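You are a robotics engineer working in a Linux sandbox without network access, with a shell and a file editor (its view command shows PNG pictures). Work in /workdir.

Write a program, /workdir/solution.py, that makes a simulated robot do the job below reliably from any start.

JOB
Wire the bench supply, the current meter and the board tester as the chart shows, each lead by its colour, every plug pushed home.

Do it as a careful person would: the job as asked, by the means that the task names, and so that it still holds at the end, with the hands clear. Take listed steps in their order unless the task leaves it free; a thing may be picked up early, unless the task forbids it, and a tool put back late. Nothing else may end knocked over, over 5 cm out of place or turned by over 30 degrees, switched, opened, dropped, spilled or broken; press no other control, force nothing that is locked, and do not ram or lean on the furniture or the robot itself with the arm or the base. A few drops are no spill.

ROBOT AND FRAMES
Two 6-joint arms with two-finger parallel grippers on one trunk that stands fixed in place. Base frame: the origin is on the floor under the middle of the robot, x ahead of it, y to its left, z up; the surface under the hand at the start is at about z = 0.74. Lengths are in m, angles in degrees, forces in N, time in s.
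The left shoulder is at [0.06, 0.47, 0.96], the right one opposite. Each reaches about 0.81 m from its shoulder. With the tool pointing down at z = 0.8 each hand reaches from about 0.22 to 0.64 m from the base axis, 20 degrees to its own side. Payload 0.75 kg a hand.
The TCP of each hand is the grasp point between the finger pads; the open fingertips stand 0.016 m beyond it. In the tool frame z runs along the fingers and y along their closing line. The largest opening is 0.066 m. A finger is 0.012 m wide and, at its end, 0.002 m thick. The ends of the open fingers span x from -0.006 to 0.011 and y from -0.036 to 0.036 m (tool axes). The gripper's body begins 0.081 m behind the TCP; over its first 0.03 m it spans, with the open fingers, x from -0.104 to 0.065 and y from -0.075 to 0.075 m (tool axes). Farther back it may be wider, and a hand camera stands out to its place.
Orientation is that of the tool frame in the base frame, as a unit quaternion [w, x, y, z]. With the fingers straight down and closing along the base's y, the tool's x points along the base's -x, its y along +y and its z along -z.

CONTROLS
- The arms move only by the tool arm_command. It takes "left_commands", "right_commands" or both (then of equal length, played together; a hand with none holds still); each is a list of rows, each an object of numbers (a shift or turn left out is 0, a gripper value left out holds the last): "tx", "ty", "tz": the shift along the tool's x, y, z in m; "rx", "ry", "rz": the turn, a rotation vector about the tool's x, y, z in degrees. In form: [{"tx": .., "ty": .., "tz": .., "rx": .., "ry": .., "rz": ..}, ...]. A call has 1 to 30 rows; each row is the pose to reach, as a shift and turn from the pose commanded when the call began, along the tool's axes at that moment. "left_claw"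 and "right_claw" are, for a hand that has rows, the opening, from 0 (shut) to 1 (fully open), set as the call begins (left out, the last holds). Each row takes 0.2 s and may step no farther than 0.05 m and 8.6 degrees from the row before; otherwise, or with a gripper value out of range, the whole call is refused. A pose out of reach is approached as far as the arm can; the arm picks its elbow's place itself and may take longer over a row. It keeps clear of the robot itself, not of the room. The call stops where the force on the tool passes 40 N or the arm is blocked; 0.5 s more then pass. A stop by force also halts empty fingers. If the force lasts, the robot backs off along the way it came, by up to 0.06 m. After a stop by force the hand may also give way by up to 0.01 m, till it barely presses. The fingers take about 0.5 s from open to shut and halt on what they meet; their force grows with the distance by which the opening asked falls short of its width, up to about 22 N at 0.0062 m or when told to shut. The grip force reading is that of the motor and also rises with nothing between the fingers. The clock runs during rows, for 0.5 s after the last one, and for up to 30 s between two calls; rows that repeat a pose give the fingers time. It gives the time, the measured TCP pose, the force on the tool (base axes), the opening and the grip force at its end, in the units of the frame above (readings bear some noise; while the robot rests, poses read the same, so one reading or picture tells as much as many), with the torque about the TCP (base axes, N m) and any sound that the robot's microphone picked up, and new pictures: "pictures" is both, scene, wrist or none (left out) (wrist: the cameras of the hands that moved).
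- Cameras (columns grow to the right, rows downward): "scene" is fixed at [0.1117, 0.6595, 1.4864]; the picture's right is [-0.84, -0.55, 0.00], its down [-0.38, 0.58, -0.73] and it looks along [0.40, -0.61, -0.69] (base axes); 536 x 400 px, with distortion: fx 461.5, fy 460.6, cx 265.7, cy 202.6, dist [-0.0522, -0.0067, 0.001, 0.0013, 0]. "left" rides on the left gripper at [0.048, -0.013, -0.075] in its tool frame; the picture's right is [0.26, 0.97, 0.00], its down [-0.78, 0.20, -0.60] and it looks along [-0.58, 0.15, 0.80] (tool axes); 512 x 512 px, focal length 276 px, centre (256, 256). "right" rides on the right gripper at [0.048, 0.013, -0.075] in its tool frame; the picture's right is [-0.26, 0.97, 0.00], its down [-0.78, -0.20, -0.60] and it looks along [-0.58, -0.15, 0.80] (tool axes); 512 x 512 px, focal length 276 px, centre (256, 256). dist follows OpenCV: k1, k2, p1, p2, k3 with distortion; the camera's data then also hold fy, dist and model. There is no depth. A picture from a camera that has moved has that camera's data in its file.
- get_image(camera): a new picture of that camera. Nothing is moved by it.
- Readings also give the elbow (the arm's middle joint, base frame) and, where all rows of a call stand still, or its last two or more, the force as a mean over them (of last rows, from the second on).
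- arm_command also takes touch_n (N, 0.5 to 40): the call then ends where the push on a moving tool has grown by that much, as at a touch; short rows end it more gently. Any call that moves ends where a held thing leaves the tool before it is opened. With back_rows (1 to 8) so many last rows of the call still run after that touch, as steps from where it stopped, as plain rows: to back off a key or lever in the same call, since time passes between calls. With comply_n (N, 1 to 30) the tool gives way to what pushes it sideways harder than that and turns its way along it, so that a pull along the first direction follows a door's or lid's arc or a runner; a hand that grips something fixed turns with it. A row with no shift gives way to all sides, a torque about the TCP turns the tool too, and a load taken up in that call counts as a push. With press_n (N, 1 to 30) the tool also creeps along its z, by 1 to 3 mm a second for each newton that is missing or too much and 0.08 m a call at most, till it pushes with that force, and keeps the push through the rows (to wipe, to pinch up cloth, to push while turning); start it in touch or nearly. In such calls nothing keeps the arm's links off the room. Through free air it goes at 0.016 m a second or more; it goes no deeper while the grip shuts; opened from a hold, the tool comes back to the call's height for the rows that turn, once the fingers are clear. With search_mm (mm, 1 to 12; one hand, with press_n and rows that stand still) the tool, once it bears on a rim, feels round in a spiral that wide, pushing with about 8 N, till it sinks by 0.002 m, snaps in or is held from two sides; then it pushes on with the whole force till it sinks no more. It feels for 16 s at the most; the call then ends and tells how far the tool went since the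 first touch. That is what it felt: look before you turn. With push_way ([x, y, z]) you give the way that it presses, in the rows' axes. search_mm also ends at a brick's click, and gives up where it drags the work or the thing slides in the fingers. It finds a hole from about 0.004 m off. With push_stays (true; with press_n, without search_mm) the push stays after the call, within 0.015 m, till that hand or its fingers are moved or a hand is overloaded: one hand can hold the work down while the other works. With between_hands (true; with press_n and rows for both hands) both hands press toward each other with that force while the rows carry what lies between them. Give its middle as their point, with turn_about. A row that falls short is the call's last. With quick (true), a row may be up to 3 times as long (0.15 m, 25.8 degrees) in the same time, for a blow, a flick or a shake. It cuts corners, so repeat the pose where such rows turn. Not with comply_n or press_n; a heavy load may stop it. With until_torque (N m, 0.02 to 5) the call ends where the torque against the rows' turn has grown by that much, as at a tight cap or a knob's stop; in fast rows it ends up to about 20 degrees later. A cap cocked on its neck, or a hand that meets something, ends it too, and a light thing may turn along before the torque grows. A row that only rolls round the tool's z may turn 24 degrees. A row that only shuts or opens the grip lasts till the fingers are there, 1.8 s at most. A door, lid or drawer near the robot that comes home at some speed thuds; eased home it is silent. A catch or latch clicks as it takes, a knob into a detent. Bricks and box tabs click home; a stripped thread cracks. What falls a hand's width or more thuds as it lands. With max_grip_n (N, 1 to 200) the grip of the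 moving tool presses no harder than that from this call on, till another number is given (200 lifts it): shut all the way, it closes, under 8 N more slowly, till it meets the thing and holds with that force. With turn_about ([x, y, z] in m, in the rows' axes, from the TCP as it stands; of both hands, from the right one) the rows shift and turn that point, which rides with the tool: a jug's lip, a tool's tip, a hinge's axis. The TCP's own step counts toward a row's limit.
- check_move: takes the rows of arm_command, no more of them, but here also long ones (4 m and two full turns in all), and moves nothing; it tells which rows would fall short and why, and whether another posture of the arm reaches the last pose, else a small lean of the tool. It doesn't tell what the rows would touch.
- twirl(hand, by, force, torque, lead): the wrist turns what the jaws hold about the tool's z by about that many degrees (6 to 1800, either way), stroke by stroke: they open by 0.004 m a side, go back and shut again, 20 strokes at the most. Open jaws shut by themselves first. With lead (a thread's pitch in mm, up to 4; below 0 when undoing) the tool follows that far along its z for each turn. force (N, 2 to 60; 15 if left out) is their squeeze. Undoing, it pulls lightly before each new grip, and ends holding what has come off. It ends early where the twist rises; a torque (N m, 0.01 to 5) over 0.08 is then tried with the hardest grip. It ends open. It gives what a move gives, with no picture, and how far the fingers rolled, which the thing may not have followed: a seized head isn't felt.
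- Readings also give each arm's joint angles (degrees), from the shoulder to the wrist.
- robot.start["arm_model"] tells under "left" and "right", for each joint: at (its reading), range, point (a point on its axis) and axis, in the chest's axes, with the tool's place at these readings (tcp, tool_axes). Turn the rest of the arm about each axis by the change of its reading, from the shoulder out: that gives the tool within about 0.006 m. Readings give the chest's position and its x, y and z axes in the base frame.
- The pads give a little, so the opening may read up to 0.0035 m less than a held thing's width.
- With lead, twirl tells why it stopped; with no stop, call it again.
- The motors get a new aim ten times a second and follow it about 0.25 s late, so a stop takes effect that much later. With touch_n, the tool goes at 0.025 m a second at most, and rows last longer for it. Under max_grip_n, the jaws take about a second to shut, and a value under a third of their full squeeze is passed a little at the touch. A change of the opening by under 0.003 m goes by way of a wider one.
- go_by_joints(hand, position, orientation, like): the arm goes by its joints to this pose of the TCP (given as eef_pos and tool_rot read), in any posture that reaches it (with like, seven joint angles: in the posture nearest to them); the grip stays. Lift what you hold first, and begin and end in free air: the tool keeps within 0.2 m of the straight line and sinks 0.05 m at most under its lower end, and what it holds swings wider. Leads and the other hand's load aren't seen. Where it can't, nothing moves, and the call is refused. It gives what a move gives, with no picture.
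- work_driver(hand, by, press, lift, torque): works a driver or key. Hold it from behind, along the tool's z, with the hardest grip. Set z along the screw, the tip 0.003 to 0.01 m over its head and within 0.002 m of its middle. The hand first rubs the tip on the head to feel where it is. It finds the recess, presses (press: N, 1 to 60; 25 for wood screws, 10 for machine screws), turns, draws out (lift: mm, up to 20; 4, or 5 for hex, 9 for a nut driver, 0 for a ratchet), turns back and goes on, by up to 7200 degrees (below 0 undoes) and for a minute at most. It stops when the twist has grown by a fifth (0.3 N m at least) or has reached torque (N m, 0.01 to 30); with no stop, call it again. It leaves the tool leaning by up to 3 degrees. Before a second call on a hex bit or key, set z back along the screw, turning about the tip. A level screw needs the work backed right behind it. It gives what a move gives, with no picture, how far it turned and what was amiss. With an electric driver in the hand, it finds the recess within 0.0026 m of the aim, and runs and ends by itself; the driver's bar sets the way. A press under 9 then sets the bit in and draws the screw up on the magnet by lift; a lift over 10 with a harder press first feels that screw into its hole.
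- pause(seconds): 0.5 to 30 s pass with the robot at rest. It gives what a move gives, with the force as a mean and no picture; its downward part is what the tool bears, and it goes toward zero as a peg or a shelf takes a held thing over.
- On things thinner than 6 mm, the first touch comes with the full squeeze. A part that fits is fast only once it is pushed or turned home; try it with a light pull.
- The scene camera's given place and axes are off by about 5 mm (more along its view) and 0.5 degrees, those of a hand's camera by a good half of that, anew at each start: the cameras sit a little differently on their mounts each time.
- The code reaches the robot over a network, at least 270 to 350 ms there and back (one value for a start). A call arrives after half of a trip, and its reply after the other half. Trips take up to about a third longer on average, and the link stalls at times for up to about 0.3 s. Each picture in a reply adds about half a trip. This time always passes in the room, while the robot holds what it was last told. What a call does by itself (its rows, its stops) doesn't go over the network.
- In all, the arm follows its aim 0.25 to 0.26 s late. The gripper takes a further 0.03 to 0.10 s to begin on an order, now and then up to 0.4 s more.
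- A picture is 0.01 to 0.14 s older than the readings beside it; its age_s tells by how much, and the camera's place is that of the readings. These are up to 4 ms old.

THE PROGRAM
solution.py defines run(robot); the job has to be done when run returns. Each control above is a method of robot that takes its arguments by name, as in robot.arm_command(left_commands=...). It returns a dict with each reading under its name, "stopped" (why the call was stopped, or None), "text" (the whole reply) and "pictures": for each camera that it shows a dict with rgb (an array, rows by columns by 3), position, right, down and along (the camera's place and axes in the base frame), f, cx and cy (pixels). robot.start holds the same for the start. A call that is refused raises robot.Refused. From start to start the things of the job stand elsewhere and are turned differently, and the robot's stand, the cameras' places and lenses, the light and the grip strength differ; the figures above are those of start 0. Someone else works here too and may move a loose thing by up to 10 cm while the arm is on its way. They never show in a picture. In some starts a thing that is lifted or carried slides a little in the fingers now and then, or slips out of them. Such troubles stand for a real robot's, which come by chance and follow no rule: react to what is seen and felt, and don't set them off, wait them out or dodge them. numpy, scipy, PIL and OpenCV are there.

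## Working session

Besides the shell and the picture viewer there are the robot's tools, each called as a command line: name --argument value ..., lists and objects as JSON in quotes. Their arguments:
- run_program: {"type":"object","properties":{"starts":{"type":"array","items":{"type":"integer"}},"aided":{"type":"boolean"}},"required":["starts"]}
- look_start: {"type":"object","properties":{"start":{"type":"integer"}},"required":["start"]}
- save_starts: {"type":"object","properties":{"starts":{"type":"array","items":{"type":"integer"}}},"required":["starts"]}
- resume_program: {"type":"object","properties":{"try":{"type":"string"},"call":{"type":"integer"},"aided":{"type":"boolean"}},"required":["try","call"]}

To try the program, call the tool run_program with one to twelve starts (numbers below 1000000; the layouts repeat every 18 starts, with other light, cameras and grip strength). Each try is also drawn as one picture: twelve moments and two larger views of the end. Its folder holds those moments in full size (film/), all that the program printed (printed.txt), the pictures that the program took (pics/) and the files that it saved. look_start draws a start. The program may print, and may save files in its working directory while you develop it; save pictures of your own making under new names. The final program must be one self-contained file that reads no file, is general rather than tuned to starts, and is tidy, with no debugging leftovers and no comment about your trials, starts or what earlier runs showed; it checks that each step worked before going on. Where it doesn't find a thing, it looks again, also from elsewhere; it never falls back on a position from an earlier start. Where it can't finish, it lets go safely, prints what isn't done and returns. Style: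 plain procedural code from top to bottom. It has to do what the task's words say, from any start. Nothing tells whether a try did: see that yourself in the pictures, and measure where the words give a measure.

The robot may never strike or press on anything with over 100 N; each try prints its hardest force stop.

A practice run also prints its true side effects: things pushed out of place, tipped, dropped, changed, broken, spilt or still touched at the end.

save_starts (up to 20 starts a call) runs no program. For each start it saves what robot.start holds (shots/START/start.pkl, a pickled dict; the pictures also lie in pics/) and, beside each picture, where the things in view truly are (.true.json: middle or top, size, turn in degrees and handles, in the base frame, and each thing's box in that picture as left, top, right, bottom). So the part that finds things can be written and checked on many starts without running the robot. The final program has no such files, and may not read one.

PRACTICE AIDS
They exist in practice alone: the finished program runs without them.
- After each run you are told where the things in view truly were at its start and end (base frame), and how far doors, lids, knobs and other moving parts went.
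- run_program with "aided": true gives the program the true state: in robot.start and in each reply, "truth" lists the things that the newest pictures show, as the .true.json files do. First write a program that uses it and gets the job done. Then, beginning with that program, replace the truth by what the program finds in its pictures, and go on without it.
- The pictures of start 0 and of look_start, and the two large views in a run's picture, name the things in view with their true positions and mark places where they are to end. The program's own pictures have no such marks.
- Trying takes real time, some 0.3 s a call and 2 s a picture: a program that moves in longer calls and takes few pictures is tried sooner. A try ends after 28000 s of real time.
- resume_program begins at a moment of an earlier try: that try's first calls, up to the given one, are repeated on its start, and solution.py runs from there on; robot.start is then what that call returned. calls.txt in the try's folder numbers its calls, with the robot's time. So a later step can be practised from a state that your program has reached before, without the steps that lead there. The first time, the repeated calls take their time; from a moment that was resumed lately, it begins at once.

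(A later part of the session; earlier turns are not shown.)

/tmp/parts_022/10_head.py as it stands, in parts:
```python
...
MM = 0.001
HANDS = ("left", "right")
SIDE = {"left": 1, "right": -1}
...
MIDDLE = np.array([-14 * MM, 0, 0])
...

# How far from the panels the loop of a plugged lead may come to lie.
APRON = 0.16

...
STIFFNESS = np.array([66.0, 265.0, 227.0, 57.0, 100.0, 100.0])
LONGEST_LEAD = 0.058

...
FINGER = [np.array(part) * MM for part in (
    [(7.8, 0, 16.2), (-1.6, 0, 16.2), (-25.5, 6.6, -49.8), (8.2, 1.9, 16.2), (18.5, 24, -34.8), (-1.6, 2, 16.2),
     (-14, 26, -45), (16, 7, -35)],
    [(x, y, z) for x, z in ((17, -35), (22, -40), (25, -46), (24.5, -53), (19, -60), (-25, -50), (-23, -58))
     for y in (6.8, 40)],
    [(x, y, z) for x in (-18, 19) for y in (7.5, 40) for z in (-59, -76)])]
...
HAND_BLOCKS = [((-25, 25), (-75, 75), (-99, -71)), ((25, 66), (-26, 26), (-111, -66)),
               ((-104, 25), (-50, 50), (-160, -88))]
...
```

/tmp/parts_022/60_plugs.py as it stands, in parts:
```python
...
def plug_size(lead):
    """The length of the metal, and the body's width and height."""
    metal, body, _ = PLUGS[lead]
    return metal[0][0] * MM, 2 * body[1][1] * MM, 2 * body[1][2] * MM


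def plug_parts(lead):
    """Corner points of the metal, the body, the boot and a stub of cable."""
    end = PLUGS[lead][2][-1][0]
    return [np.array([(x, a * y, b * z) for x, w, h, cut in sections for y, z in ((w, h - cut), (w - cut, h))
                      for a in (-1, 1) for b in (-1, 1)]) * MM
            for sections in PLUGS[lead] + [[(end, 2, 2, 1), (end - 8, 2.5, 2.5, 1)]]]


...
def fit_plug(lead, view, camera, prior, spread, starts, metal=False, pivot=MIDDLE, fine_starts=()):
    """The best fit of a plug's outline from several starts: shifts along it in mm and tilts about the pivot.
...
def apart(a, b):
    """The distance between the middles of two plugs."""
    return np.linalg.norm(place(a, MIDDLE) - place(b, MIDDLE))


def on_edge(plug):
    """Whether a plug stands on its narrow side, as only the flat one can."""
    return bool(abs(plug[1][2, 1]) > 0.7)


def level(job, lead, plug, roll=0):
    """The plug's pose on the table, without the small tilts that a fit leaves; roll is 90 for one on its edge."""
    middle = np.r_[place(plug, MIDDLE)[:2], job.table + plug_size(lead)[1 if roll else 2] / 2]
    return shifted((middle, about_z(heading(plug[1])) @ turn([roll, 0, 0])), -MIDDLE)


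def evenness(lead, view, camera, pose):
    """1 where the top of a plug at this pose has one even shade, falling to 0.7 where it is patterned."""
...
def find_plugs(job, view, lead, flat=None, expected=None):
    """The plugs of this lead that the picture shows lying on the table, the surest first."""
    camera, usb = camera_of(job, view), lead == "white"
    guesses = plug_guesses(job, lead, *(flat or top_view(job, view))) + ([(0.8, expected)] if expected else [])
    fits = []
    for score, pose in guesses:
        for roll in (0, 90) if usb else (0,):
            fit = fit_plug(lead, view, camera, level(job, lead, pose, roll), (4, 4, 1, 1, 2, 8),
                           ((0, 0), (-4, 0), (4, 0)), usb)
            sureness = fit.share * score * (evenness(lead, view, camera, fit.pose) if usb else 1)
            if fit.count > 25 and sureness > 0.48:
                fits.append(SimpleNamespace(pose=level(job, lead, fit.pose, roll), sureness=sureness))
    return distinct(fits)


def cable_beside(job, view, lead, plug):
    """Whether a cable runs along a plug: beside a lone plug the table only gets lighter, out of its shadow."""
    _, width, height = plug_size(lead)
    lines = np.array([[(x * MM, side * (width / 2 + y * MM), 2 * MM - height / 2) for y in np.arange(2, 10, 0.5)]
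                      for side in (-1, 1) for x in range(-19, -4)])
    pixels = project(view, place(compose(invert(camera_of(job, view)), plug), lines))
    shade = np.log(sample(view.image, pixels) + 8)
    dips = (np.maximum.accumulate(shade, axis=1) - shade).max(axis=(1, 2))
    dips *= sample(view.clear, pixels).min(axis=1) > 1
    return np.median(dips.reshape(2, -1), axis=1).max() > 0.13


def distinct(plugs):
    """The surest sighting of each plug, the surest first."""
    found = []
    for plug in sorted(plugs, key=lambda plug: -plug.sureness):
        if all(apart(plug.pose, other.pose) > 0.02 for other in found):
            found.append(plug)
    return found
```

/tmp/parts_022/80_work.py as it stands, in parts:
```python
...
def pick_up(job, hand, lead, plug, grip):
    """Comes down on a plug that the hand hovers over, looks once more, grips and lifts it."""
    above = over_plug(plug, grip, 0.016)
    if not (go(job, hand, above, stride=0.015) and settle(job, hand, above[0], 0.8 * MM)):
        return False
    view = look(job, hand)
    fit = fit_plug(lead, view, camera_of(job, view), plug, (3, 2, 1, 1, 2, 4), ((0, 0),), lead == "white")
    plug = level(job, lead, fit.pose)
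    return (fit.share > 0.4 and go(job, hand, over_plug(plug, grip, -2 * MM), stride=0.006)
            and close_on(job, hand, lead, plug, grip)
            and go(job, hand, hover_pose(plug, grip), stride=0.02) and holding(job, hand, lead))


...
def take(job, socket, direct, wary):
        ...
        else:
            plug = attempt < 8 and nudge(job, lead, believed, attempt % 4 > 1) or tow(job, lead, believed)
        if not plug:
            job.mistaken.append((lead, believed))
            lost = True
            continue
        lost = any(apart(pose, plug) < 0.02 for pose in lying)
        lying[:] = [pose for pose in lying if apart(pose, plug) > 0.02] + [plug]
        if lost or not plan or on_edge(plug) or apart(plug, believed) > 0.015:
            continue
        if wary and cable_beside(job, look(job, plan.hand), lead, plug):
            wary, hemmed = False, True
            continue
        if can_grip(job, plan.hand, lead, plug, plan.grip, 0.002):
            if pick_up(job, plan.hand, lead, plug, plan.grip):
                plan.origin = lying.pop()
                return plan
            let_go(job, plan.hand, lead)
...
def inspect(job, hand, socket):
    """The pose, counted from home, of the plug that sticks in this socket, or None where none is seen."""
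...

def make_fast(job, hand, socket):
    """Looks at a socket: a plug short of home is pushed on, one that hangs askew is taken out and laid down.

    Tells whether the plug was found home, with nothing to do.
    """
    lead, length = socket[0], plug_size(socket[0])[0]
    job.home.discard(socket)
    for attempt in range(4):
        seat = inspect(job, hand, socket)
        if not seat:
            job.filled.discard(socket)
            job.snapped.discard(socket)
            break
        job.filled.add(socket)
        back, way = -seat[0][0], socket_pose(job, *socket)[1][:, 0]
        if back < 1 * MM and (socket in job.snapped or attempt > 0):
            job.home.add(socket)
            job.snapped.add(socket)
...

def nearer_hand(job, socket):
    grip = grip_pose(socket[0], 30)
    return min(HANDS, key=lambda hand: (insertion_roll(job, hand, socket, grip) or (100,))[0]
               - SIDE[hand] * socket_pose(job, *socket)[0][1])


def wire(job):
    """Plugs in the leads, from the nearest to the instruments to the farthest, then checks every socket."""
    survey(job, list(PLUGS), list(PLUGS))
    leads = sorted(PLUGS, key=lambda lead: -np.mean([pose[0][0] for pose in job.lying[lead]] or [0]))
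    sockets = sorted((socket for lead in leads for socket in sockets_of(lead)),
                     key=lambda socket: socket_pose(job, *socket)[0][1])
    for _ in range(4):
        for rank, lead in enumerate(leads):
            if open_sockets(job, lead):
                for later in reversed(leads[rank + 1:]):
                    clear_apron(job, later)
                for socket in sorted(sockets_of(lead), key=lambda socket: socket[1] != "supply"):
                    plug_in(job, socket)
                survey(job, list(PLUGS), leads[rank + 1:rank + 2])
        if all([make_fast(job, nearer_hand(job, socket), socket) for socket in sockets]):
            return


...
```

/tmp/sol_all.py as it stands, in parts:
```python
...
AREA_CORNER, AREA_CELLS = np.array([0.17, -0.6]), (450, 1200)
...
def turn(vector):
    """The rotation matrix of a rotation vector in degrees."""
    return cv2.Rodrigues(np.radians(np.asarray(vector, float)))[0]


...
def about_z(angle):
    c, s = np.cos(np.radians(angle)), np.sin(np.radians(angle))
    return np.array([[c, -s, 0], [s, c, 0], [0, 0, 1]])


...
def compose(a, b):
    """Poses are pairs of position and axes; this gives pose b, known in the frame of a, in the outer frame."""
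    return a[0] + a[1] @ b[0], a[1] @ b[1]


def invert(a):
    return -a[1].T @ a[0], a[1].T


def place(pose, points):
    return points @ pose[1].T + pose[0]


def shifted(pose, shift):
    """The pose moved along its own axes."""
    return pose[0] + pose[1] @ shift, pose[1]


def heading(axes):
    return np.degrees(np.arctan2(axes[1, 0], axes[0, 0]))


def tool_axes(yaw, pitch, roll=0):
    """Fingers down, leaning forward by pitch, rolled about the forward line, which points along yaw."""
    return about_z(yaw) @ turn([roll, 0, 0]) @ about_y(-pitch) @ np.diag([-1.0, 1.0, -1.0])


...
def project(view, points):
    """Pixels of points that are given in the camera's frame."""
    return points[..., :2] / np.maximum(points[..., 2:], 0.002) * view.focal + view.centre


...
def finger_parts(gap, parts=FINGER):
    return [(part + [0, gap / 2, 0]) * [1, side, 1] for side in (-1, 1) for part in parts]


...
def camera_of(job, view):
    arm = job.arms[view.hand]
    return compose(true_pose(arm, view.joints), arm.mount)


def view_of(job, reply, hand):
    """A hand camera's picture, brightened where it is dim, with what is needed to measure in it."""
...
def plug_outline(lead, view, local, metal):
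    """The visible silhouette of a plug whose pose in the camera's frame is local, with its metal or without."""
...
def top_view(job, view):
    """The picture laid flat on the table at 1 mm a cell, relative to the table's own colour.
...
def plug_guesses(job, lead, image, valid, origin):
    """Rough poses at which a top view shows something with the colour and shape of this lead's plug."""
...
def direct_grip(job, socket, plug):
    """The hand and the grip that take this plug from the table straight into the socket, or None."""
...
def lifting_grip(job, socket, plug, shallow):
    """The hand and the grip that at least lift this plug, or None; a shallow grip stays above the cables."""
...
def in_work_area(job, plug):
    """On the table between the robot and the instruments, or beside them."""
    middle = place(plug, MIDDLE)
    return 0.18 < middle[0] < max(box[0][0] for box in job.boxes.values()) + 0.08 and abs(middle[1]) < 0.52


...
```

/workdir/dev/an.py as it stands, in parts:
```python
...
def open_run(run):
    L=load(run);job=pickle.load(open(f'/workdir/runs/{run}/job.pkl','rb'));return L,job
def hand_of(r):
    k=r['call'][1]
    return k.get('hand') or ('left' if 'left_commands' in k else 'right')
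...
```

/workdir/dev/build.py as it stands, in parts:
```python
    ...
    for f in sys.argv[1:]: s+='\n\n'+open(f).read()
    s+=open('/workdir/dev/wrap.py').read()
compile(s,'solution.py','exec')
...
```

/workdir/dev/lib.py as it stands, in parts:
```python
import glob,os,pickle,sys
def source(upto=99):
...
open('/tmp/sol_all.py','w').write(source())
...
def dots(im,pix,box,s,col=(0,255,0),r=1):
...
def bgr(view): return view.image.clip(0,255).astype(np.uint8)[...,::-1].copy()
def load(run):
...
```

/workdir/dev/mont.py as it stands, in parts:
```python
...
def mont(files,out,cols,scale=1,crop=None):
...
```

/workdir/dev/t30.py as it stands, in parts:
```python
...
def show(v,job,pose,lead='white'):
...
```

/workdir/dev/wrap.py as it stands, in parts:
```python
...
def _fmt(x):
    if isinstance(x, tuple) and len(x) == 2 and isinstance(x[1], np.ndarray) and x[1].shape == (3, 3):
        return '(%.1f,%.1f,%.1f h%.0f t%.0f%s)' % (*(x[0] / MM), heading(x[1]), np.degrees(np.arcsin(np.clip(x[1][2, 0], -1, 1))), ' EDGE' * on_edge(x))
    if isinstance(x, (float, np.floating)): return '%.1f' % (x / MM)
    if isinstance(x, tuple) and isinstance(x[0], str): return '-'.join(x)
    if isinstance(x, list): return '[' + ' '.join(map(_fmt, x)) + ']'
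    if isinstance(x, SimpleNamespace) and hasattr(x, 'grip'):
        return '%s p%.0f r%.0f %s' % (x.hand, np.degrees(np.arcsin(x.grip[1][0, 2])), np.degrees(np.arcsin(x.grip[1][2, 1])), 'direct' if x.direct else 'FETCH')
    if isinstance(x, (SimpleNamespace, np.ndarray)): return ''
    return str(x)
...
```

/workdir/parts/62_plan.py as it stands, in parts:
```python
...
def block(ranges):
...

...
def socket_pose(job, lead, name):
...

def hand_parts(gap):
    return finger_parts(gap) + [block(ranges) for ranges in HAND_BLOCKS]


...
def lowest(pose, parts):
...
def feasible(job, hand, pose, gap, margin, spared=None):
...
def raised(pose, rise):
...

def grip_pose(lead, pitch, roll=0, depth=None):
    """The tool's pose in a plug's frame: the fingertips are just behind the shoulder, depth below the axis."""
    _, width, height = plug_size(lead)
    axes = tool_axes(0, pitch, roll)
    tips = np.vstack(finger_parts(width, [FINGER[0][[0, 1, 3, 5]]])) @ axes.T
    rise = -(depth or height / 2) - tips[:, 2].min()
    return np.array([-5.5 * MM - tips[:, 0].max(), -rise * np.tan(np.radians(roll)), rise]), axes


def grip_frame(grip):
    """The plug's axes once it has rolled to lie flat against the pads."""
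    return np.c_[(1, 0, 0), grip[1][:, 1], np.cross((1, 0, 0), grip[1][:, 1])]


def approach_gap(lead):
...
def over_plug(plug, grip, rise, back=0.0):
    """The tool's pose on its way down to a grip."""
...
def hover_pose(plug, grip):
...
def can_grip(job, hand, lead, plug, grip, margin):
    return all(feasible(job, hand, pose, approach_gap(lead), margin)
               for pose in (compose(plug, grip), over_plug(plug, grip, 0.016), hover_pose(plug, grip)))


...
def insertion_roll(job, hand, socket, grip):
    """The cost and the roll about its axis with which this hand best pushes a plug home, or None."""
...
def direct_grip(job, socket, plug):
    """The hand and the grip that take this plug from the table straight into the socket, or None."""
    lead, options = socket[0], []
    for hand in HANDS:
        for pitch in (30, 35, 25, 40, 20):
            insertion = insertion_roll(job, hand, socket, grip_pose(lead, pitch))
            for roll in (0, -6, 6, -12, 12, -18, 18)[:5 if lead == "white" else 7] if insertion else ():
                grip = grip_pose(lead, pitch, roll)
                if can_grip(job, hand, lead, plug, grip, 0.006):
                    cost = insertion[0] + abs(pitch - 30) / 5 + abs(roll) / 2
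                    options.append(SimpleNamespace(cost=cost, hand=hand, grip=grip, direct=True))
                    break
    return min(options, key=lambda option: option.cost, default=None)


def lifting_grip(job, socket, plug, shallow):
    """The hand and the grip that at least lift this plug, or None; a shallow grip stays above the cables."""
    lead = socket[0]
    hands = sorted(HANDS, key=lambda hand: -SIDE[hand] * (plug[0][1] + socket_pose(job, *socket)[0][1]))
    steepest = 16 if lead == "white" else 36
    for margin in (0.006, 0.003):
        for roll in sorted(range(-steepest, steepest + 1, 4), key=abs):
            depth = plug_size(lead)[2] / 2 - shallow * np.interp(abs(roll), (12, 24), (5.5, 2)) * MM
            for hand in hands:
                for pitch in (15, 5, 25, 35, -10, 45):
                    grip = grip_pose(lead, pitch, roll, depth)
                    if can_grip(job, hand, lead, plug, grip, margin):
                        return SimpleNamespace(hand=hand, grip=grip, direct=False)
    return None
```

```bash
cd /workdir; python3 - <<'E'
import re
def sub(f,a,b):
    s=open(f).read();assert s.count(a)==1,(f,a,s.count(a));open(f,'w').write(s.replace(a,b))
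sub('parts/10_head.py','LONGEST_LEAD = 0.058','LONGEST_LEAD = 0.065')
f='parts/60_plugs.py'
sub(f,'''def on_edge(plug):
    """Whether a plug stands on its narrow side, as only the flat one can."""
    return bool(abs(plug[1][2, 1]) > 0.7)


def level(job, lead, plug, roll=0):
    """The plug's pose on the table, without the small tilts that a fit leaves; roll is 90 for one on its edge."""
    middle = np.r_[place(plug, MIDDLE)[:2], job.table + plug_size(lead)[1 if roll else 2] / 2]
    return shifted((middle, about_z(heading(plug[1])) @ turn([roll, 0, 0])), -MIDDLE)
''','''def roll_of(plug):
    """How far a plug is rolled about its axis, from -90 to 90; a twisted cable does that to the flat one."""
    return (np.degrees(np.arctan2(plug[1][2, 1], plug[1][2, 2])) + 90) % 180 - 90


def on_edge(plug):
    return bool(abs(roll_of(plug)) > 53)


def level(job, lead, plug, roll=0):
    """The plug's pose on the table with this roll, without the small tilts that a fit leaves."""
    pose = shifted((place(plug, MIDDLE), about_z(heading(plug[1])) @ turn([roll, 0, 0])), -MIDDLE)
    return raised(pose, job.table - lowest(pose, plug_parts(lead)))
''')
sub(f,'''    for score, pose in guesses:
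        for roll in (0, 90) if usb else (0,):
            fit = fit_plug(lead, view, camera, level(job, lead, pose, roll), (4, 4, 1, 1, 2, 8),
                           ((0, 0), (-4, 0), (4, 0)), usb)
            sureness = fit.share * score * (evenness(lead, view, camera, fit.pose) if usb else 1)
            if fit.count > 25 and sureness > 0.48:
                fits.append(SimpleNamespace(pose=level(job, lead, fit.pose, roll), sureness=sureness))
    return distinct(fits)
''','''    for score, pose in guesses:
        for roll in (0, 90, -35, 35, -65, 65) if usb else (0,):
            askew = roll % 90 > 0
            fit = fit_plug(lead, view, camera, level(job, lead, pose, roll), (4, 4, 1, 6 if askew else 1, 2, 8),
                           ((0, 0), (-4, 0), (4, 0)), usb)
            sureness = fit.share * score * (evenness(lead, view, camera, fit.pose) if usb else 1) - 0.1 * askew
            if fit.count > 25 and sureness > 0.48 and (fit.share > 0.84 or not askew):
                fits.append(SimpleNamespace(pose=level(job, lead, fit.pose, roll_of(fit.pose) if askew else roll),
                                            sureness=sureness))
            if roll == 0 and not 0.3 < fit.share < 0.88:
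                break
    return distinct(fits)
''')
sub(f,'''    pixels = project(view, place(compose(invert(camera_of(job, view)), plug), lines))
''','''    pixels = project(view, place(compose(invert(camera_of(job, view)), level(job, lead, plug)), lines))
''')
f='parts/62_plan.py'
sub(f,'''def hand_parts(gap):
    return finger_parts(gap) + [block(ranges) for ranges in HAND_BLOCKS]
''','''def hand_parts(gap, finger=FINGER):
    return finger_parts(gap, finger) + [block(ranges) for ranges in HAND_BLOCKS]
''')
sub(f,'''def grip_pose(lead, pitch, roll=0, depth=None):
    """The tool's pose in a plug's frame: the fingertips are just behind the shoulder, depth below the axis."""
    _, width, height = plug_size(lead)
    axes = tool_axes(0, pitch, roll)
    tips = np.vstack(finger_parts(width, [FINGER[0][[0, 1, 3, 5]]])) @ axes.T
    rise = -(depth or height / 2) - tips[:, 2].min()
    return np.array([-5.5 * MM - tips[:, 0].max(), -rise * np.tan(np.radians(roll)), rise]), axes
''','''def grip_pose(lead, pitch, roll=0, depth=None):
    """The tool's pose in a plug's frame: the fingertips are just behind the shoulder, depth below the axis."""
    _, width, height = plug_size(lead)
    axes = tool_axes(0, pitch, roll)
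    tips = np.vstack(finger_parts(width, [FINGER[0][[0, 1, 3, 5]]])) @ axes.T
    rise = -(depth or height / 2) - tips[:, 2].min()
    return np.array([-5.5 * MM - tips[:, 0].max(), -rise * np.tan(np.radians(roll)), rise]), axes


def table_grip(job, lead, plug, pitch, roll, lift=0.0):
    """A grip on a lying plug, rolled by so much against it, with the lower fingertip lift above the table."""
    grip = grip_pose(lead, pitch, roll_of(plug) + roll, plug[0][2] - job.table - lift)
    return compose((np.zeros(3), turn([-roll_of(plug), 0, 0])), grip)
''')
sub(f,'''    return all(feasible(job, hand, pose, approach_gap(lead), margin)
               for pose in (compose(plug, grip), over_plug(plug, grip, 0.016), hover_pose(plug, grip)))
''','''    gap, poses = approach_gap(lead), (compose(plug, grip), over_plug(plug, grip, 0.016), hover_pose(plug, grip))
    return (lowest(poses[0], hand_parts(gap, FINGER[1:])) > job.table + 4 * MM
            and all(feasible(job, hand, pose, gap, margin) for pose in poses))
''')
sub(f,'''                grip = grip_pose(lead, pitch, roll)
                if can_grip(job, hand, lead, plug, grip, 0.006):
                    cost = insertion[0] + abs(pitch - 30) / 5 + abs(roll) / 2
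''','''                grip = table_grip(job, lead, plug, pitch, roll)
                if can_grip(job, hand, lead, plug, grip, 0.006):
                    cost = insertion[0] + abs(pitch - 30) / 5 + abs(roll) / 2
''')
sub(f,'''            depth = plug_size(lead)[2] / 2 - shallow * np.interp(abs(roll), (12, 24), (5.5, 2)) * MM
            for hand in hands:
                for pitch in (15, 5, 25, 35, -10, 45):
                    grip = grip_pose(lead, pitch, roll, depth)
''','''            lift = shallow * np.interp(abs(roll_of(plug) + roll), (12, 24), (5.5, 2)) * MM
            for hand in hands:
                for pitch in (15, 5, 25, 35, -10, 45):
                    grip = table_grip(job, lead, plug, pitch, roll, lift)
''')
f='parts/80_work.py'
sub(f,'''    plug = level(job, lead, fit.pose)
    return (fit.share''','''    plug = level(job, lead, fit.pose, roll_of(plug))
    return (fit.share''')
sub(f,'''        if lost or not plan or on_edge(plug) or apart(plug, believed) > 0.015:
''','''        if lost or not plan or apart(plug, believed) > 0.015 or abs(roll_of(plug) - roll_of(believed)) > 10:
''')
sub(f,'''def make_fast(job, hand, socket):''','''def able_hands(job, socket):
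    """The hand that is best placed to push a plug into this socket, and the other one if it can do that too."""
    options = {hand: insertion_roll(job, hand, socket, grip_pose(socket[0], 30)) for hand in HANDS}
    best, other = sorted(HANDS, key=lambda hand: (options[hand] or (100,))[0]
                         - SIDE[hand] * socket_pose(job, *socket)[0][1])
    return [best, other] if options[other] else [best]


def make_fast(job, hand, socket):''')
sub(f,'''    for attempt in range(4):
        seat = inspect(job, hand, socket)
''','''    other = next((other for other in able_hands(job, socket) if other != hand), hand)
    for attempt, hand in enumerate((hand, hand, other, other)):
        seat = inspect(job, hand, socket)
''')
sub(f,'''def nearer_hand(job, socket):
    grip = grip_pose(socket[0], 30)
    return min(HANDS, key=lambda hand: (insertion_roll(job, hand, socket, grip) or (100,))[0]
               - SIDE[hand] * socket_pose(job, *socket)[0][1])


''','')
sub(f,'nearer_hand(job, socket), socket)','able_hands(job, socket)[0], socket)')
s=open('dev/wrap.py').read().replace("' EDGE' * on_edge(x))","(' r%.0f' % roll_of(x)) * bool(abs(roll_of(x)) > 5))");open('dev/wrap.py','w').write(s)
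E
cat dev/t59.py; cat dev/t49.py
```

```text
"""collect white close looks"""
from an import *
import re
S=[]
for run in [r[5:] for r in sorted(glob.glob('runs/02[0-9]_*'))]:
    L=pickle.load(open(f'runs/{run}/log.pkl','rb'));sock=None;put=0
    for l in open(f'runs/{run}/events.txt'):
        w=l.split()
        if len(w)<3: continue
        if w[1] in('plug_in','clear_apron'): put=0;kind=w[1]
        if w[1]=='take': sock=w[2]
        if w[1]=='put_down': put+=1
        if w[1]=='look_again' and sock.startswith('white'):
            P=re.findall(r'\(([-\d.]+),([-\d.]+),([-\d.]+) h(-?\d+)',l);x,y,z,h=map(float,P[-1])
            i=next((i for i in range(int(w[0]),int(w[0])+5) if L[i].get('pictures') and L[i]['tag']=='look_again'),None)
            if i: S.append((run,i,kind,sock,put,len(P)==2,(np.array([x,y,z])*MM,about_z(h)),L[i]))
pickle.dump(S,open('/tmp/whitelooks.pkl','wb'));print(len(S))
"""t49.py OUT RUN...: every detection in survey / look_again pictures, with crops, into a pickle"""
from an import *
from t30 import show
R=[]
for run in sys.argv[2:]:
    L,job=open_run(run)
    idx=[i for i,r in enumerate(L) if r.get('pictures') and r['tag'] in('survey','look_again')]
    for i in idx[::2][:45]:
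        r=L[i];vars(job).update(vars(pickle.loads(r['state'])));v=view_of(job,r,hand_of(r));flat=top_view(job,v)
        for lead in PLUGS:
            for f in find_plugs(job,v,lead,flat):
                if in_work_area(job,f.pose):
                    body=place(f.pose,np.array([(x,y,0) for x in(-22,-14,-6) for y in(-2,2)])*MM)
                    c=np.round((body[:,:2]-flat[2])/MM).astype(int).clip(0,np.array(flat[1].shape)-1)
                    R.append(dict(run=run,i=i,lead=lead,s=f.sureness,pose=f.pose,tag=r['tag'],dark=flat[0][c[:,0],c[:,1]].mean(),dist=np.linalg.norm(camera_of(job,v)[0]-f.pose[0]),im=show(v,job,f.pose,lead)))
pickle.dump(R,open(sys.argv[1],'wb'))
```

```bash
cd /workdir; rm /tmp/whitefit*.pkl; sed -i 's/if roll == 0 and not 0.3 < fit.share < 0.88:/if roll == 0 and fit.share > 0.88:/' parts/60_plugs.py; cat > dev/t65.py <<'E'
from an import *
import time
S=pickle.load(open('/tmp/whitelooks.pkl','rb'))[int(sys.argv[1])::2];t0=time.time();n=0;lost=0
for run,i,kind,sock,put,seen,pose,r in S:
    job=pickle.loads(r['state']);job.clutter=np.zeros(AREA_CELLS,np.float32);h=hand_of(r);r['pictures'][h]['rgb']=cv2.imdecode(r['pictures'][h]['rgb'],1);v=view_of(job,r,h)
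    found=find_plugs(job,v,'white',expected=pose)
    best=max(found,key=lambda fit:fit.sureness-3*apart(fit.pose,pose),default=None)
    ok=bool(best and apart(best.pose,pose)<.12);n+=1
    if ok!=seen or ok and abs(roll_of(best.pose))>1:
        g=''
        if ok and not on_edge(best.pose):
            s=tuple(sock.split('-'));d=direct_grip(job,s,best.pose) or lifting_grip(job,s,best.pose,False)
            g=d and '%s %s toolroll %.0f'%(d.hand,d.direct,np.degrees(np.arcsin(compose(best.pose,d.grip)[1][2,1])))
        print(run[9:],i,'seen' if seen else 'unseen',ok and 'r%.0f s%.2f d%.0f'%(roll_of(best.pose),best.sureness,apart(best.pose,pose)/MM),g,end=' | ')
print('\n',n,(time.time()-t0)/n)
E
python3 dev/t65.py 0 > /tmp/a0 & python3 dev/t65.py 1 > /tmp/a1; wait; cat /tmp/a0 /tmp/a1
```

```text
35 319 seen r-90 s0.60 d0  | 35 330 seen r-90 s0.72 d1  | 35 339 seen r71 s0.73 d3  | 35 348 seen r-90 s0.73 d0  | 35 644 seen r-90 s0.72 d0  | 35 654 seen r-90 s0.56 d0  | 35 727 seen r-90 s0.69 d0  | 35 737 seen r-90 s0.62 d0  | 35 749 seen r-90 s0.65 d0  | 35 790 seen r-90 s0.94 d0  | 35 859 seen r-90 s0.93 d0  | 35 943 seen r-90 s0.80 d0  | 48 123 unseen r7 s0.52 d19 None | 66 123 unseen r7 s0.51 d8 None | 71 312 seen r20 s0.84 d2 right True toolroll 20 | 89 325 seen r31 s0.87 d4 right True toolroll 37 | 89 343 seen r39 s0.90 d5 right True toolroll 39 | 89 377 seen r40 s0.89 d5 right False toolroll 36 | 89 496 seen r50 s0.86 d7 right True toolroll 38 | 89 519 seen r44 s0.90 d5 right True toolroll 38 | 89 540 seen r42 s0.88 d4 right True toolroll 42 | 89 841 unseen r44 s0.88 d5 right True toolroll 38 | 89 939 seen r44 s0.88 d5 right True toolroll 38 | 89 956 seen r45 s0.89 d5 right False toolroll 37 | 89 972 seen r39 s0.89 d4 right False toolroll 35 | 89 1082 seen r55 s0.88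 d9  | 89 1103 seen r45 s0.80 d4 right True toolroll 39 | 89 1128 seen r43 s0.87 d8 right True toolroll 37 | 89 1150 seen r44 s0.72 d4 right False toolroll 40 | 89 1447 seen r47 s0.88 d7 right True toolroll 41 | 89 1481 unseen r48 s0.89 d6 right True toolroll 42 | 89 1513 unseen r49 s0.64 d5 right True toolroll 43 | 89 1551 seen r47 s0.87 d4 right True toolroll 41 | 89 1567 seen r48 s0.89 d4 right True toolroll 36 | 89 1600 unseen r48 s0.88 d6 right True toolroll 42 | 89 1632 seen r48 s0.89 d5 right True toolroll 42 | 89 1651 seen r47 s0.89 d5 right True toolroll 41 | 89 1690 unseen r47 s0.90 d4 right True toolroll 41 | 89 1726 unseen r47 s0.90 d4 right True toolroll 41 | 89 1764 unseen r47 s0.90 d8 right True toolroll 41 | 89 1807 unseen r46 s0.89 d6 right True toolroll 40 | 89 1857 seen r48 s0.89 d6 right True toolroll 36 | 89 1871 seen r43 s0.87 d4 right True toolroll 43 | 89 1880 unseen r46 s0.89 d8 right True toolroll 40 | 89 1915 seen r44 s0.89 d4 right True toolroll 38 | 89 1935 seen r41 s0.89 d5 right True toolroll 41 | 89 1949 unseen r45 s0.89 d5 right True toolroll 39 | 
 158 0.9049921428100972
35 312 seen r-90 s0.63 d3  | 35 325 seen r-90 s0.78 d0  | 35 639 seen r-90 s0.63 d0  | 35 649 seen r-90 s0.88 d0  | 35 661 seen r-90 s0.67 d0  | 35 672 seen r-90 s0.76 d1  | 35 722 seen r-90 s0.97 d0  | 35 732 seen r-90 s0.81 d0  | 35 742 seen r-90 s0.54 d0  | 35 854 seen r-90 s0.95 d0  | 35 864 seen r-90 s0.64 d0  | 35 870 seen r-90 s0.56 d0  | 84 117 seen r-90 s0.71 d0  | 89 324 seen r31 s0.77 d3 right True toolroll 37 | 89 342 seen r38 s0.86 d8 right True toolroll 38 | 89 376 seen r40 s0.84 d4 right False toolroll 40 | 89 393 unseen r38 s0.77 d4 right True toolroll 38 | 89 452 seen r39 s0.89 d7 right True toolroll 39 | 89 510 seen r42 s0.89 d8 right True toolroll 42 |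 89 529 seen r46 s0.90 d4 right True toolroll 40 | 89 550 seen r42 s0.90 d4 right True toolroll 42 | 89 930 seen r45 s0.89 d5 right True toolroll 39 | 89 955 seen r44 s0.87 d4 right False toolroll 40 | 89 967 seen r45 s0.88 d2 right False toolroll 33 | 89 1089 seen r44 s0.88 d4 right True toolroll 38 | 89 1112 seen r47 s0.89 d5 right True toolroll 41 | 89 1136 seen r43 s0.90 d4 right True toolroll 43 | 89 1159 seen r45 s0.88 d5 right True toolroll 33 | 89 1456 unseen r47 s0.82 d6 right True toolroll 41 | 89 1506 seen r47 s0.90 d4 right True toolroll 41 | 89 1538 seen r47 s0.71 d4 right True toolroll 41 | 89 1559 seen r48 s0.88 d5 right True toolroll 36 | 89 1577 unseen r48 s0.89 d4 right True toolroll 42 | 89 1623 seen r47 s0.89 d4 right True toolroll 41 | 89 1641 seen r48 s0.90 d4 right True toolroll 42 | 89 1665 unseen r47 s0.88 d7 right True toolroll 41 | 89 1715 seen r49 s0.90 d5 right True toolroll 43 | 89 1749 seen r47 s0.90 d5 right True toolroll 41 | 89 1791 seen r46 s0.90 d5 right True toolroll 40 | 89 1832 unseen r48 s0.89 d4 right True toolroll 36 | 89 1864 seen r45 s0.88 d2 right True toolroll 39 | 89 1872 seen r43 s0.89 d5 right True toolroll 43 | 89 1903 seen r46 s0.89 d6 right True toolroll 40 | 89 1928 seen r44 s0.86 d6 right True toolroll 38 | 89 1936 seen r42 s0.89 d5 right True toolroll 42 | 89 2042 unseen r45 s0.89 d8 right True toolroll 39 | 
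 158 0.9004997120627874
```

```bash
cd /workdir; sed -i 's/hand_parts(gap, FINGER\[1:\])) > job.table + 4 \* MM/hand_parts(gap, FINGER[1:])) > job.table + 7 * MM/' parts/62_plan.py; python3 dev/ev.py 020_start48 100 150; cat > dev/t66.py <<'E'
from an import *
S=pickle.load(open('/tmp/whitelooks.pkl','rb'));ims=[]
for run,i,kind,sock,put,seen,pose,r in S:
    if (run[9:],i) not in(('48',123),('66',123),('84',117)): continue
    job=pickle.loads(r['state']);job.clutter=np.zeros(AREA_CELLS,np.float32);h=hand_of(r);r['pictures'][h]['rgb']=cv2.imdecode(r['pictures'][h]['rgb'],1);v=view_of(job,r,h)
    im=bgr(v)
    for f in find_plugs(job,v,'white',expected=pose):
        loc=compose(invert(camera_of(job,v)),f.pose);o=plug_outline('white',v,loc,True);dots(im,project(v,place(loc,o[::3,:3])),(0,0),1);print(run,f.sureness,f.pose[0],roll_of(f.pose))
    ims.append(im)
mont(ims,'v/a.png',3,1)
E
python3 dev/t66.py
```

```text
102       close_on  -> True  gap 10.7 off [-0.2  2.  -0.5]
104   put_down  -> None  [(298.8,-132.1 h-90)]
108   survey [black red white blue yellow] -> None  [(471.5,-197.9 h-82) (436.0,165.3 h90)] [(298.4,-131.9 h-90) (255.0,228.3 h100)] [(411.8,-349.8 h-
112 clear_apron white
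112   take white-supply -> right p15 r-20 FETCH
112     lifting_grip  -> right p15 r-24 FETCH
112     look_again (456.2,12.2 h85) -> (456.9,16.0 h84) 176/0.81 180/0.46 152/0.88 150/0.61
114     cable_beside  -> True
114     lifting_grip  -> right p15 r-24 FETCH
114     look_again (456.9,16.0 h84) -> (457.2,16.3 h84) 181/0.76 182/0.44 162/0.85 160/0.55
115     pick_up  -> False 188/0.75
120       close_on  -> False  gap 0.0 off [ 0.9 -1.1 -0.2]
123     lifting_grip  -> right p15 r-24 FETCH
123     look_again (457.2,16.3 h84) -> None 159/0.62 159/0.56 163/0.21 158/0.17
124     survey [white] -> None  [(411.8,-349.3 h-97) (479.3,7.2 h70)]
129     lifting_grip  -> right p35 r-32 FETCH
129     look_again (479.3,7.2 h70) -> (479.8,8.9 h67) 163/0.48 169/0.76 161/0.93 161/0.53
130     pick_up  -> False 170/0.92
136       close_on  -> False  gap 0.0 off [ 2.   2.3 -1. ]
139     lifting_grip  -> right p35 r-36 FETCH
139     look_again (479.8,8.9 h67) -> None 153/0.52 162/0.54
140     survey [white] -> None  [(411.7,-351.6 h-97) (457.2,-116.5 h64)]
020_start48 0.5184257220517732 [0.48 0.01 0.75] 7.498924182365528
021_start66 0.5089707852101496 [0.48 0.01 0.75] 7.07013457004841
022_start84 0.7063816028677017 [ 0.40 -0.30  0.75] -90.0
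```

View /workdir/v/a.png

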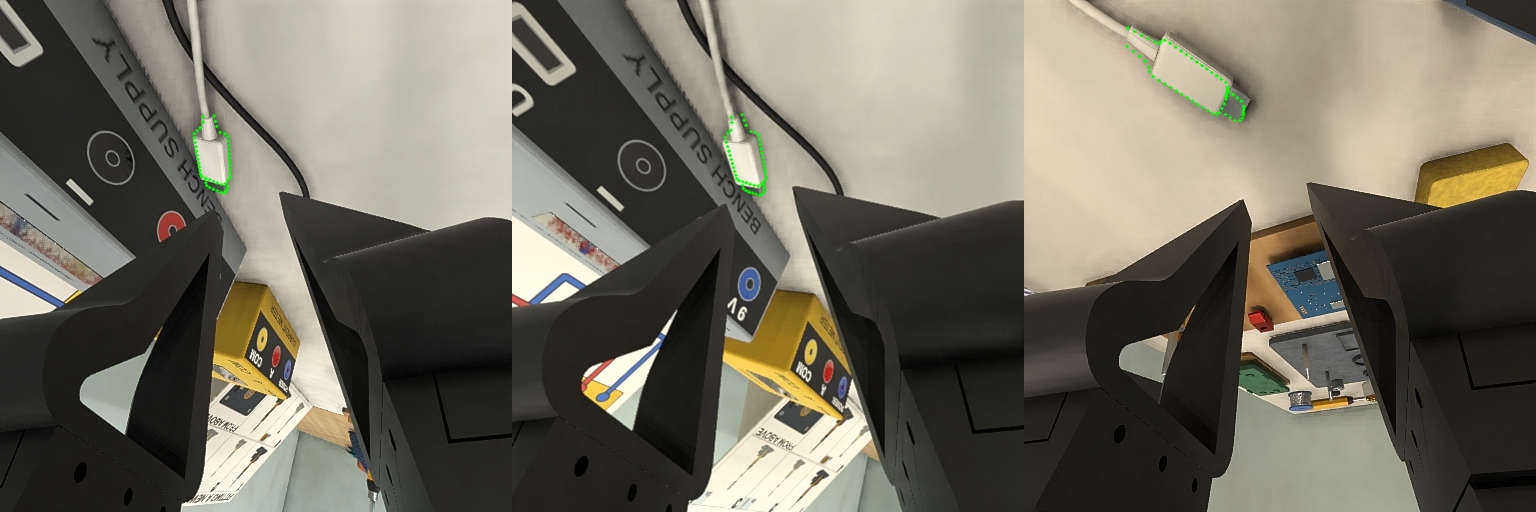

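```bash
cd /workdir; python3 dev/ev.py 022_start84 100 135; cat > dev/t66.py <<'E'
from an import *
S=pickle.load(open('/tmp/whitelooks.pkl','rb'));ims=[]
for run,i,kind,sock,put,seen,pose,r in S:
    if (run[9:],i) not in(('84',117),): continue
    job=pickle.loads(r['state']);job.clutter=np.zeros(AREA_CELLS,np.float32);h=hand_of(r);r['pictures'][h]['rgb']=cv2.imdecode(r['pictures'][h]['rgb'],1);v=view_of(job,r,h);cam=camera_of(job,v)
    G=plug_guesses(job,'white',*top_view(job,v))+[(0.8,pose)]
    for s,g in G:
      print(s,g[0],heading(g[1]))
      for roll in (0,90,-35,35):
        f=fit_plug('white',v,cam,level(job,'white',g,roll),(4,4,1,6 if roll%90 else 1,2,8),((0,0),(-4,0),(4,0)),True);print('  ',roll,round(roll_of(f.pose)),f.count,round(f.share,2),round(evenness('white',v,cam,f.pose),2),f.pose[0]/MM)
        loc=compose(invert(cam),f.pose);o=plug_outline('white',v,loc,True);box=(90,0,270,140)
        im=cv2.warpAffine(bgr(v),np.array([[2,0,(.5-box[0])*2-.5],[0,2,(.5-box[1])*2-.5]]),(360,280),flags=cv2.INTER_CUBIC);dots(im,project(v,place(loc,o[::2,:3])),box,2);ims.append(im)
mont(ims[:8],'v/a.png',4,1)
E
python3 dev/t66.py
```

```text
101     lifting_grip  -> right p15 r0 FETCH
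101     look_again (389.2,15.9 h99) -> (389.0,16.2 h99) 166/0.91 165/0.62 166/0.91 158/0.52
102     cable_beside  -> True
102     lifting_grip  -> right p15 r0 FETCH
102     look_again (389.0,16.2 h99) -> (389.1,16.2 h98) 162/0.95 148/0.59 162/0.95 148/0.53
103     pick_up  -> True 192/0.90
110       close_on  -> True  gap 14.8 off [-0.3  0.2 -3.1]
112   put_down  -> None  [(261.9,26.2 h90)]
116   take white-tester -> right p15 r0 FETCH
116     lifting_grip  -> right p15 r0 FETCH
116     look_again (411.4,-348.8 h-96) -> (402.3,-297.8 h-56 EDGE) 77/0.64 83/0.52 166/0.01 146/0.01
118     nudge (402.3,-297.8 h-56 EDGE) -> (392.3,-304.5 h-56)
123     lifting_grip  -> right p15 r0 FETCH
123     look_again (392.3,-304.5 h-56) -> (396.6,-303.4 h-56) 82/0.55 82/0.53 155/0.52 144/0.61
124     cable_beside  -> False
124     pick_up  -> True 192/0.93
131       close_on  -> True  gap 14.9 off [ 0.1  1.  -0.8]
133   put_down  -> None  [(297.9,-328.4 h-90)]
0.9833332896232605 [ 0.40 -0.30  0.74] -59.99999999999999
   0 0 193 0.56 1.0 [ 400.90 -299.58  744.04]
   90 -89 188 0.72 1.0 [ 402.23 -297.81  748.51]
   -35 -33 194 0.53 1.0 [ 401.01 -300.46  746.44]
   35 36 187 0.8 1.0 [ 402.26 -298.02  747.48]
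0.9282253898090289 [ 0.38 -0.27  0.74] 127.50000000000001
   0 0 191 0.35 1.0 [ 383.56 -274.85  744.44]
   90 89 186 0.62 1.0 [ 387.68 -273.48  750.75]
   -35 -42 186 0.49 1.0 [ 387.22 -273.88  751.41]
   35 37 192 0.34 1.0 [ 383.93 -274.83  748.56]
0.5242956662911133 [ 0.41 -0.52  0.74] 37.5
   0 0 74 0.59 0.72 [ 407.74 -521.81  744.67]
   90 -90 84 0.54 0.95 [ 400.70 -524.49  749.14]
   -35 -35 76 0.48 0.7 [ 407.96 -520.66  748.24]
   35 27 84 0.54 0.7 [ 401.87 -521.27  747.32]
0.5155661034836988 [ 0.35 -0.52  0.74] 142.5
   0 0 77 0.64 0.7 [ 346.31 -525.83  745.08]
   90 90 83 0.52 0.98 [ 348.56 -519.91  750.80]
   -35 -36 79 0.59 0.7 [ 351.70 -524.02  746.05]
   35 36 78 0.51 0.7 [ 353.69 -524.62  748.42]
0.8 [ 0.40 -0.30  0.75] -56.0
   0 0 192 0.88 1.0 [ 402.70 -298.27  743.97]
   90 -88 189 0.55 1.0 [ 404.99 -299.25  751.40]
   -35 -27 202 0.73 1.0 [ 402.65 -298.14  745.05]
   35 33 188 0.79 1.0 [ 402.36 -298.05  746.75]
```

View /workdir/v/a.png

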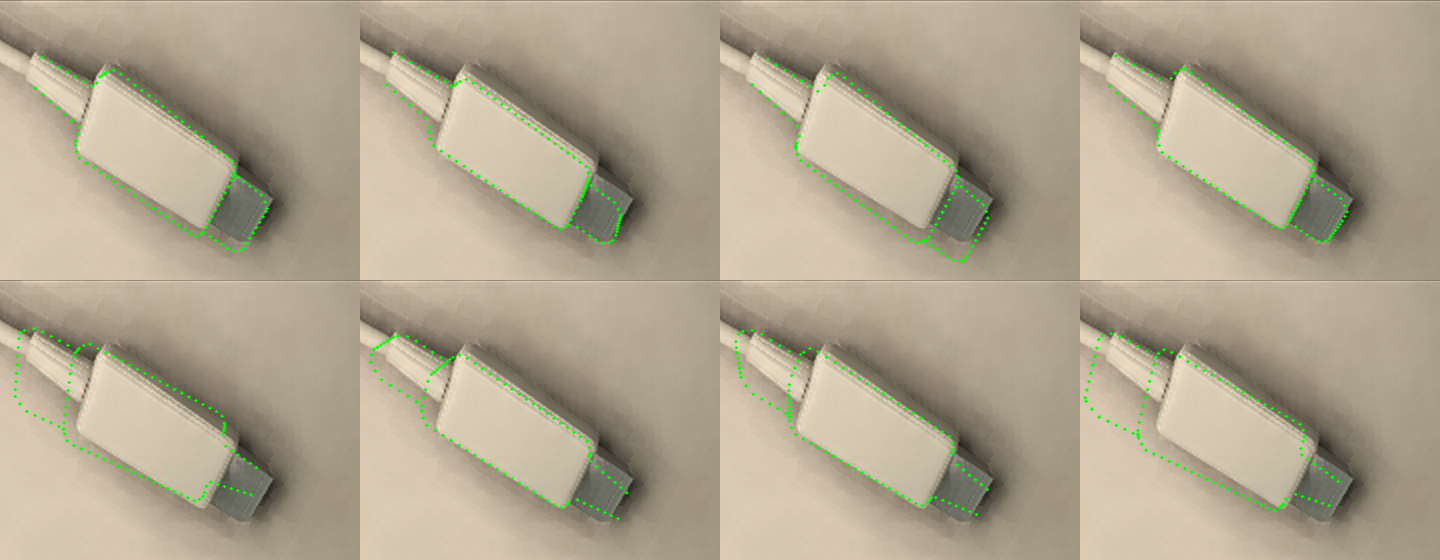

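```bash
cd /workdir; python3 - <<'E'
def sub(f,a,b):
    s=open(f).read();assert s.count(a)==1,(f,a,s.count(a));open(f,'w').write(s.replace(a,b))
f='parts/60_plugs.py'
sub(f,'''        for roll in (0, 90, -35, 35, -65, 65) if usb else (0,):
            askew = roll % 90 > 0
            fit = fit_plug(lead, view, camera, level(job, lead, pose, roll), (4, 4, 1, 6 if askew else 1, 2, 8),
                           ((0, 0), (-4, 0), (4, 0)), usb)
''','''        for roll, aside in FLAT_PLUG_STARTS if usb else [(0, 0)]:
            askew, prior = roll % 90 > 0, level(job, lead, shifted(pose, (0, aside * MM, 0)), roll)
            fit = fit_plug(lead, view, camera, prior, (4, 4, 1, 6 if askew else 1, 2, 8), ((0, 0), (-4, 0), (4, 0)), usb)
''')
sub('parts/10_head.py','''
# How far from the panels''','''# The rolls and the sideways shifts in mm from which the flat white plug's outline is fitted where it lies.
FLAT_PLUG_STARTS = [(0, 0), (0, -1.5), (0, 1.5), (90, 0), (-35, 0), (35, 0), (-65, 0), (65, 0)]

# How far from the panels''')
E
cat > dev/t67.py <<'E'
"""white detections in survey pictures, old code against new"""
from an import *
from t30 import show
import time
old={};exec(''.join(open(f).read() for f in sorted(glob.glob('/tmp/parts_022/*.py'))),old)
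R=[];T=[0,0];n=0
for run in sys.argv[2:]:
    L,job=open_run(run)
    idx=[i for i,r in enumerate(L) if r.get('pictures') and r['tag'] in('survey',)]
    for i in idx[:14]:
        r=L[i];vars(job).update(vars(pickle.loads(r['state'])));v=view_of(job,r,hand_of(r));flat=top_view(job,v);n+=1
        t=time.time();A=old['find_plugs'](job,v,'white',flat);T[0]+=time.time()-t
        t=time.time();B=find_plugs(job,v,'white',flat);T[1]+=time.time()-t
        for f in B:
            if in_work_area(job,f.pose):
                o=max([a.sureness for a in A if apart(a.pose,f.pose)<.02],default=0)
                R.append(dict(run=run,i=i,s=f.sureness,old=o,roll=roll_of(f.pose),im=show(v,job,f.pose,'white')))
print(n,T);pickle.dump(R,open(sys.argv[1],'wb'))
E
python3 dev/t67.py /tmp/w0.pkl 022_start{102,74,76,78,80,81} 021_start{54,55,56} & python3 dev/t67.py /tmp/w1.pkl 022_start{82,83,84,85,87,89} 021_start{57,59,60}; wait
cat > dev/t68.py <<'E'
from an import *
R=sorted(pickle.load(open('/tmp/w0.pkl','rb'))+pickle.load(open('/tmp/w1.pkl','rb')),key=lambda r:r['s']);ims=[]
print(len(R),np.histogram([r['s'] for r in R],[0,.55,.6,.65,.7,.8,2])[0],np.histogram([r['old'] for r in R],[0,.1,.55,.6,.65,.7,.8,2])[0],R[0]['im'].shape)
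for r in R[:72]:
    im=cv2.resize(r['im'],(130,130));cv2.putText(im,'%.2f>%.2f r%.0f'%(r['old'],r['s'],r['roll']),(2,12),0,.42,(0,0,255),1);ims.append(im)
mont(ims,'v/a.png',12,1)
E
python3 dev/t68.py
```

```text
126 [43.505669355392456, 125.03411316871643]
126 [46.644463300704956, 139.17175579071045]
190 [ 25  10   6   7  32 110] [  8  20   7   8   9  29 109] (200, 200, 3)
```

View /workdir/v/a.png

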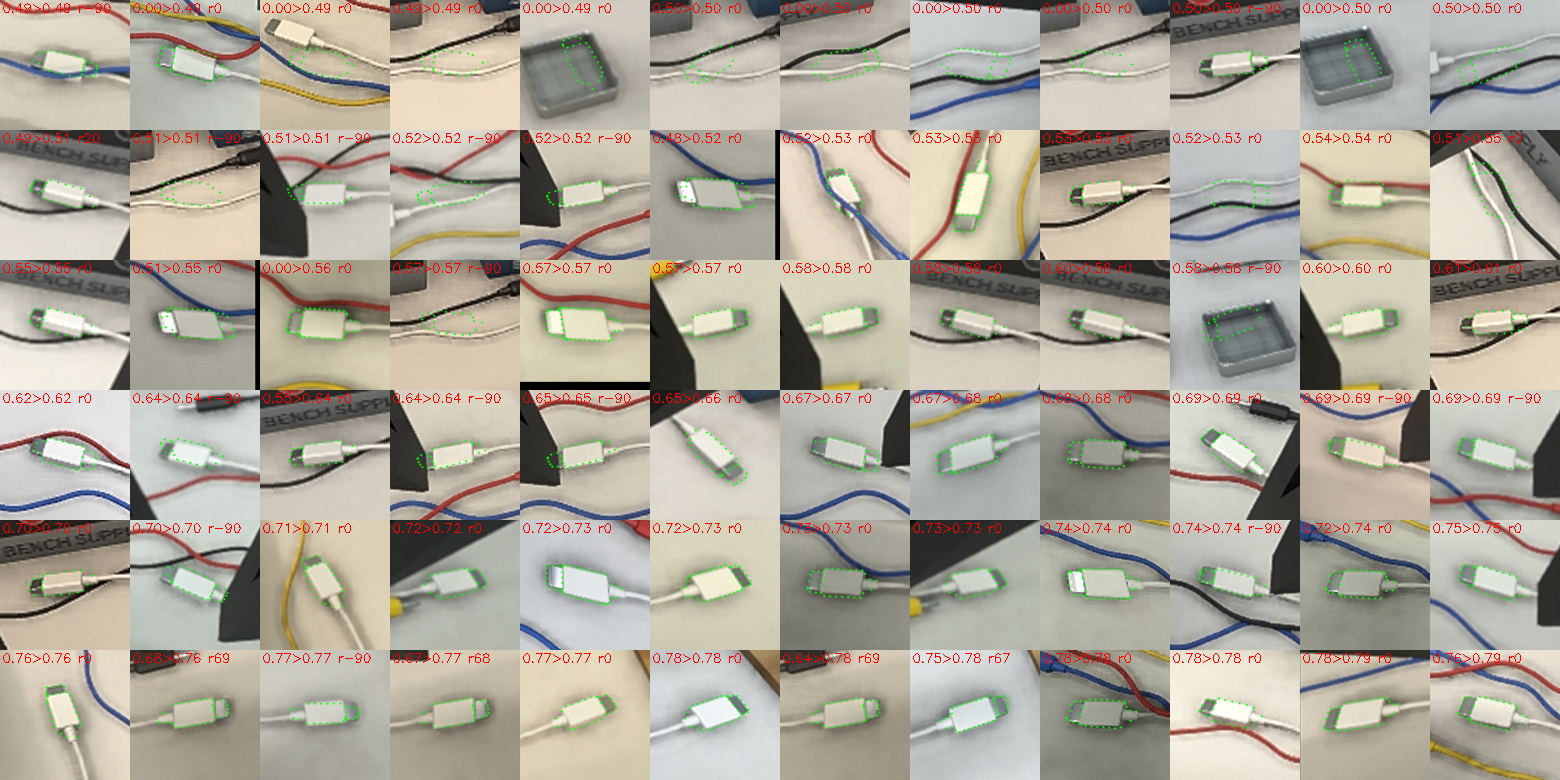

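```bash
cd /workdir; python3 - <<'E'
def sub(f,a,b):
    s=open(f).read();assert s.count(a)==1,(f,a,s.count(a));open(f,'w').write(s.replace(a,b))
f='parts/60_plugs.py'
sub(f,'''            askew, prior = roll % 90 > 0, level(job, lead, shifted(pose, (0, aside * MM, 0)), roll)
            fit = fit_plug(lead, view, camera, prior, (4, 4, 1, 6 if askew else 1, 2, 8), ((0, 0), (-4, 0), (4, 0)), usb)
''','''            askew = roll % 90 > 0
            fit = fit_plug(lead, view, camera, level(job, lead, shifted(pose, (0, aside * MM, 0)), roll),
                           (4, 4, 1, 6 if askew else 1, 2, 8), ((0, 0), (-4, 0), (4, 0)), usb)
''')
E
awk 'length>120' parts/*.py; python3 dev/build.py; rm -rf /tmp/parts_023; cp -r parts /tmp/parts_023
```

```text
(no output)
```

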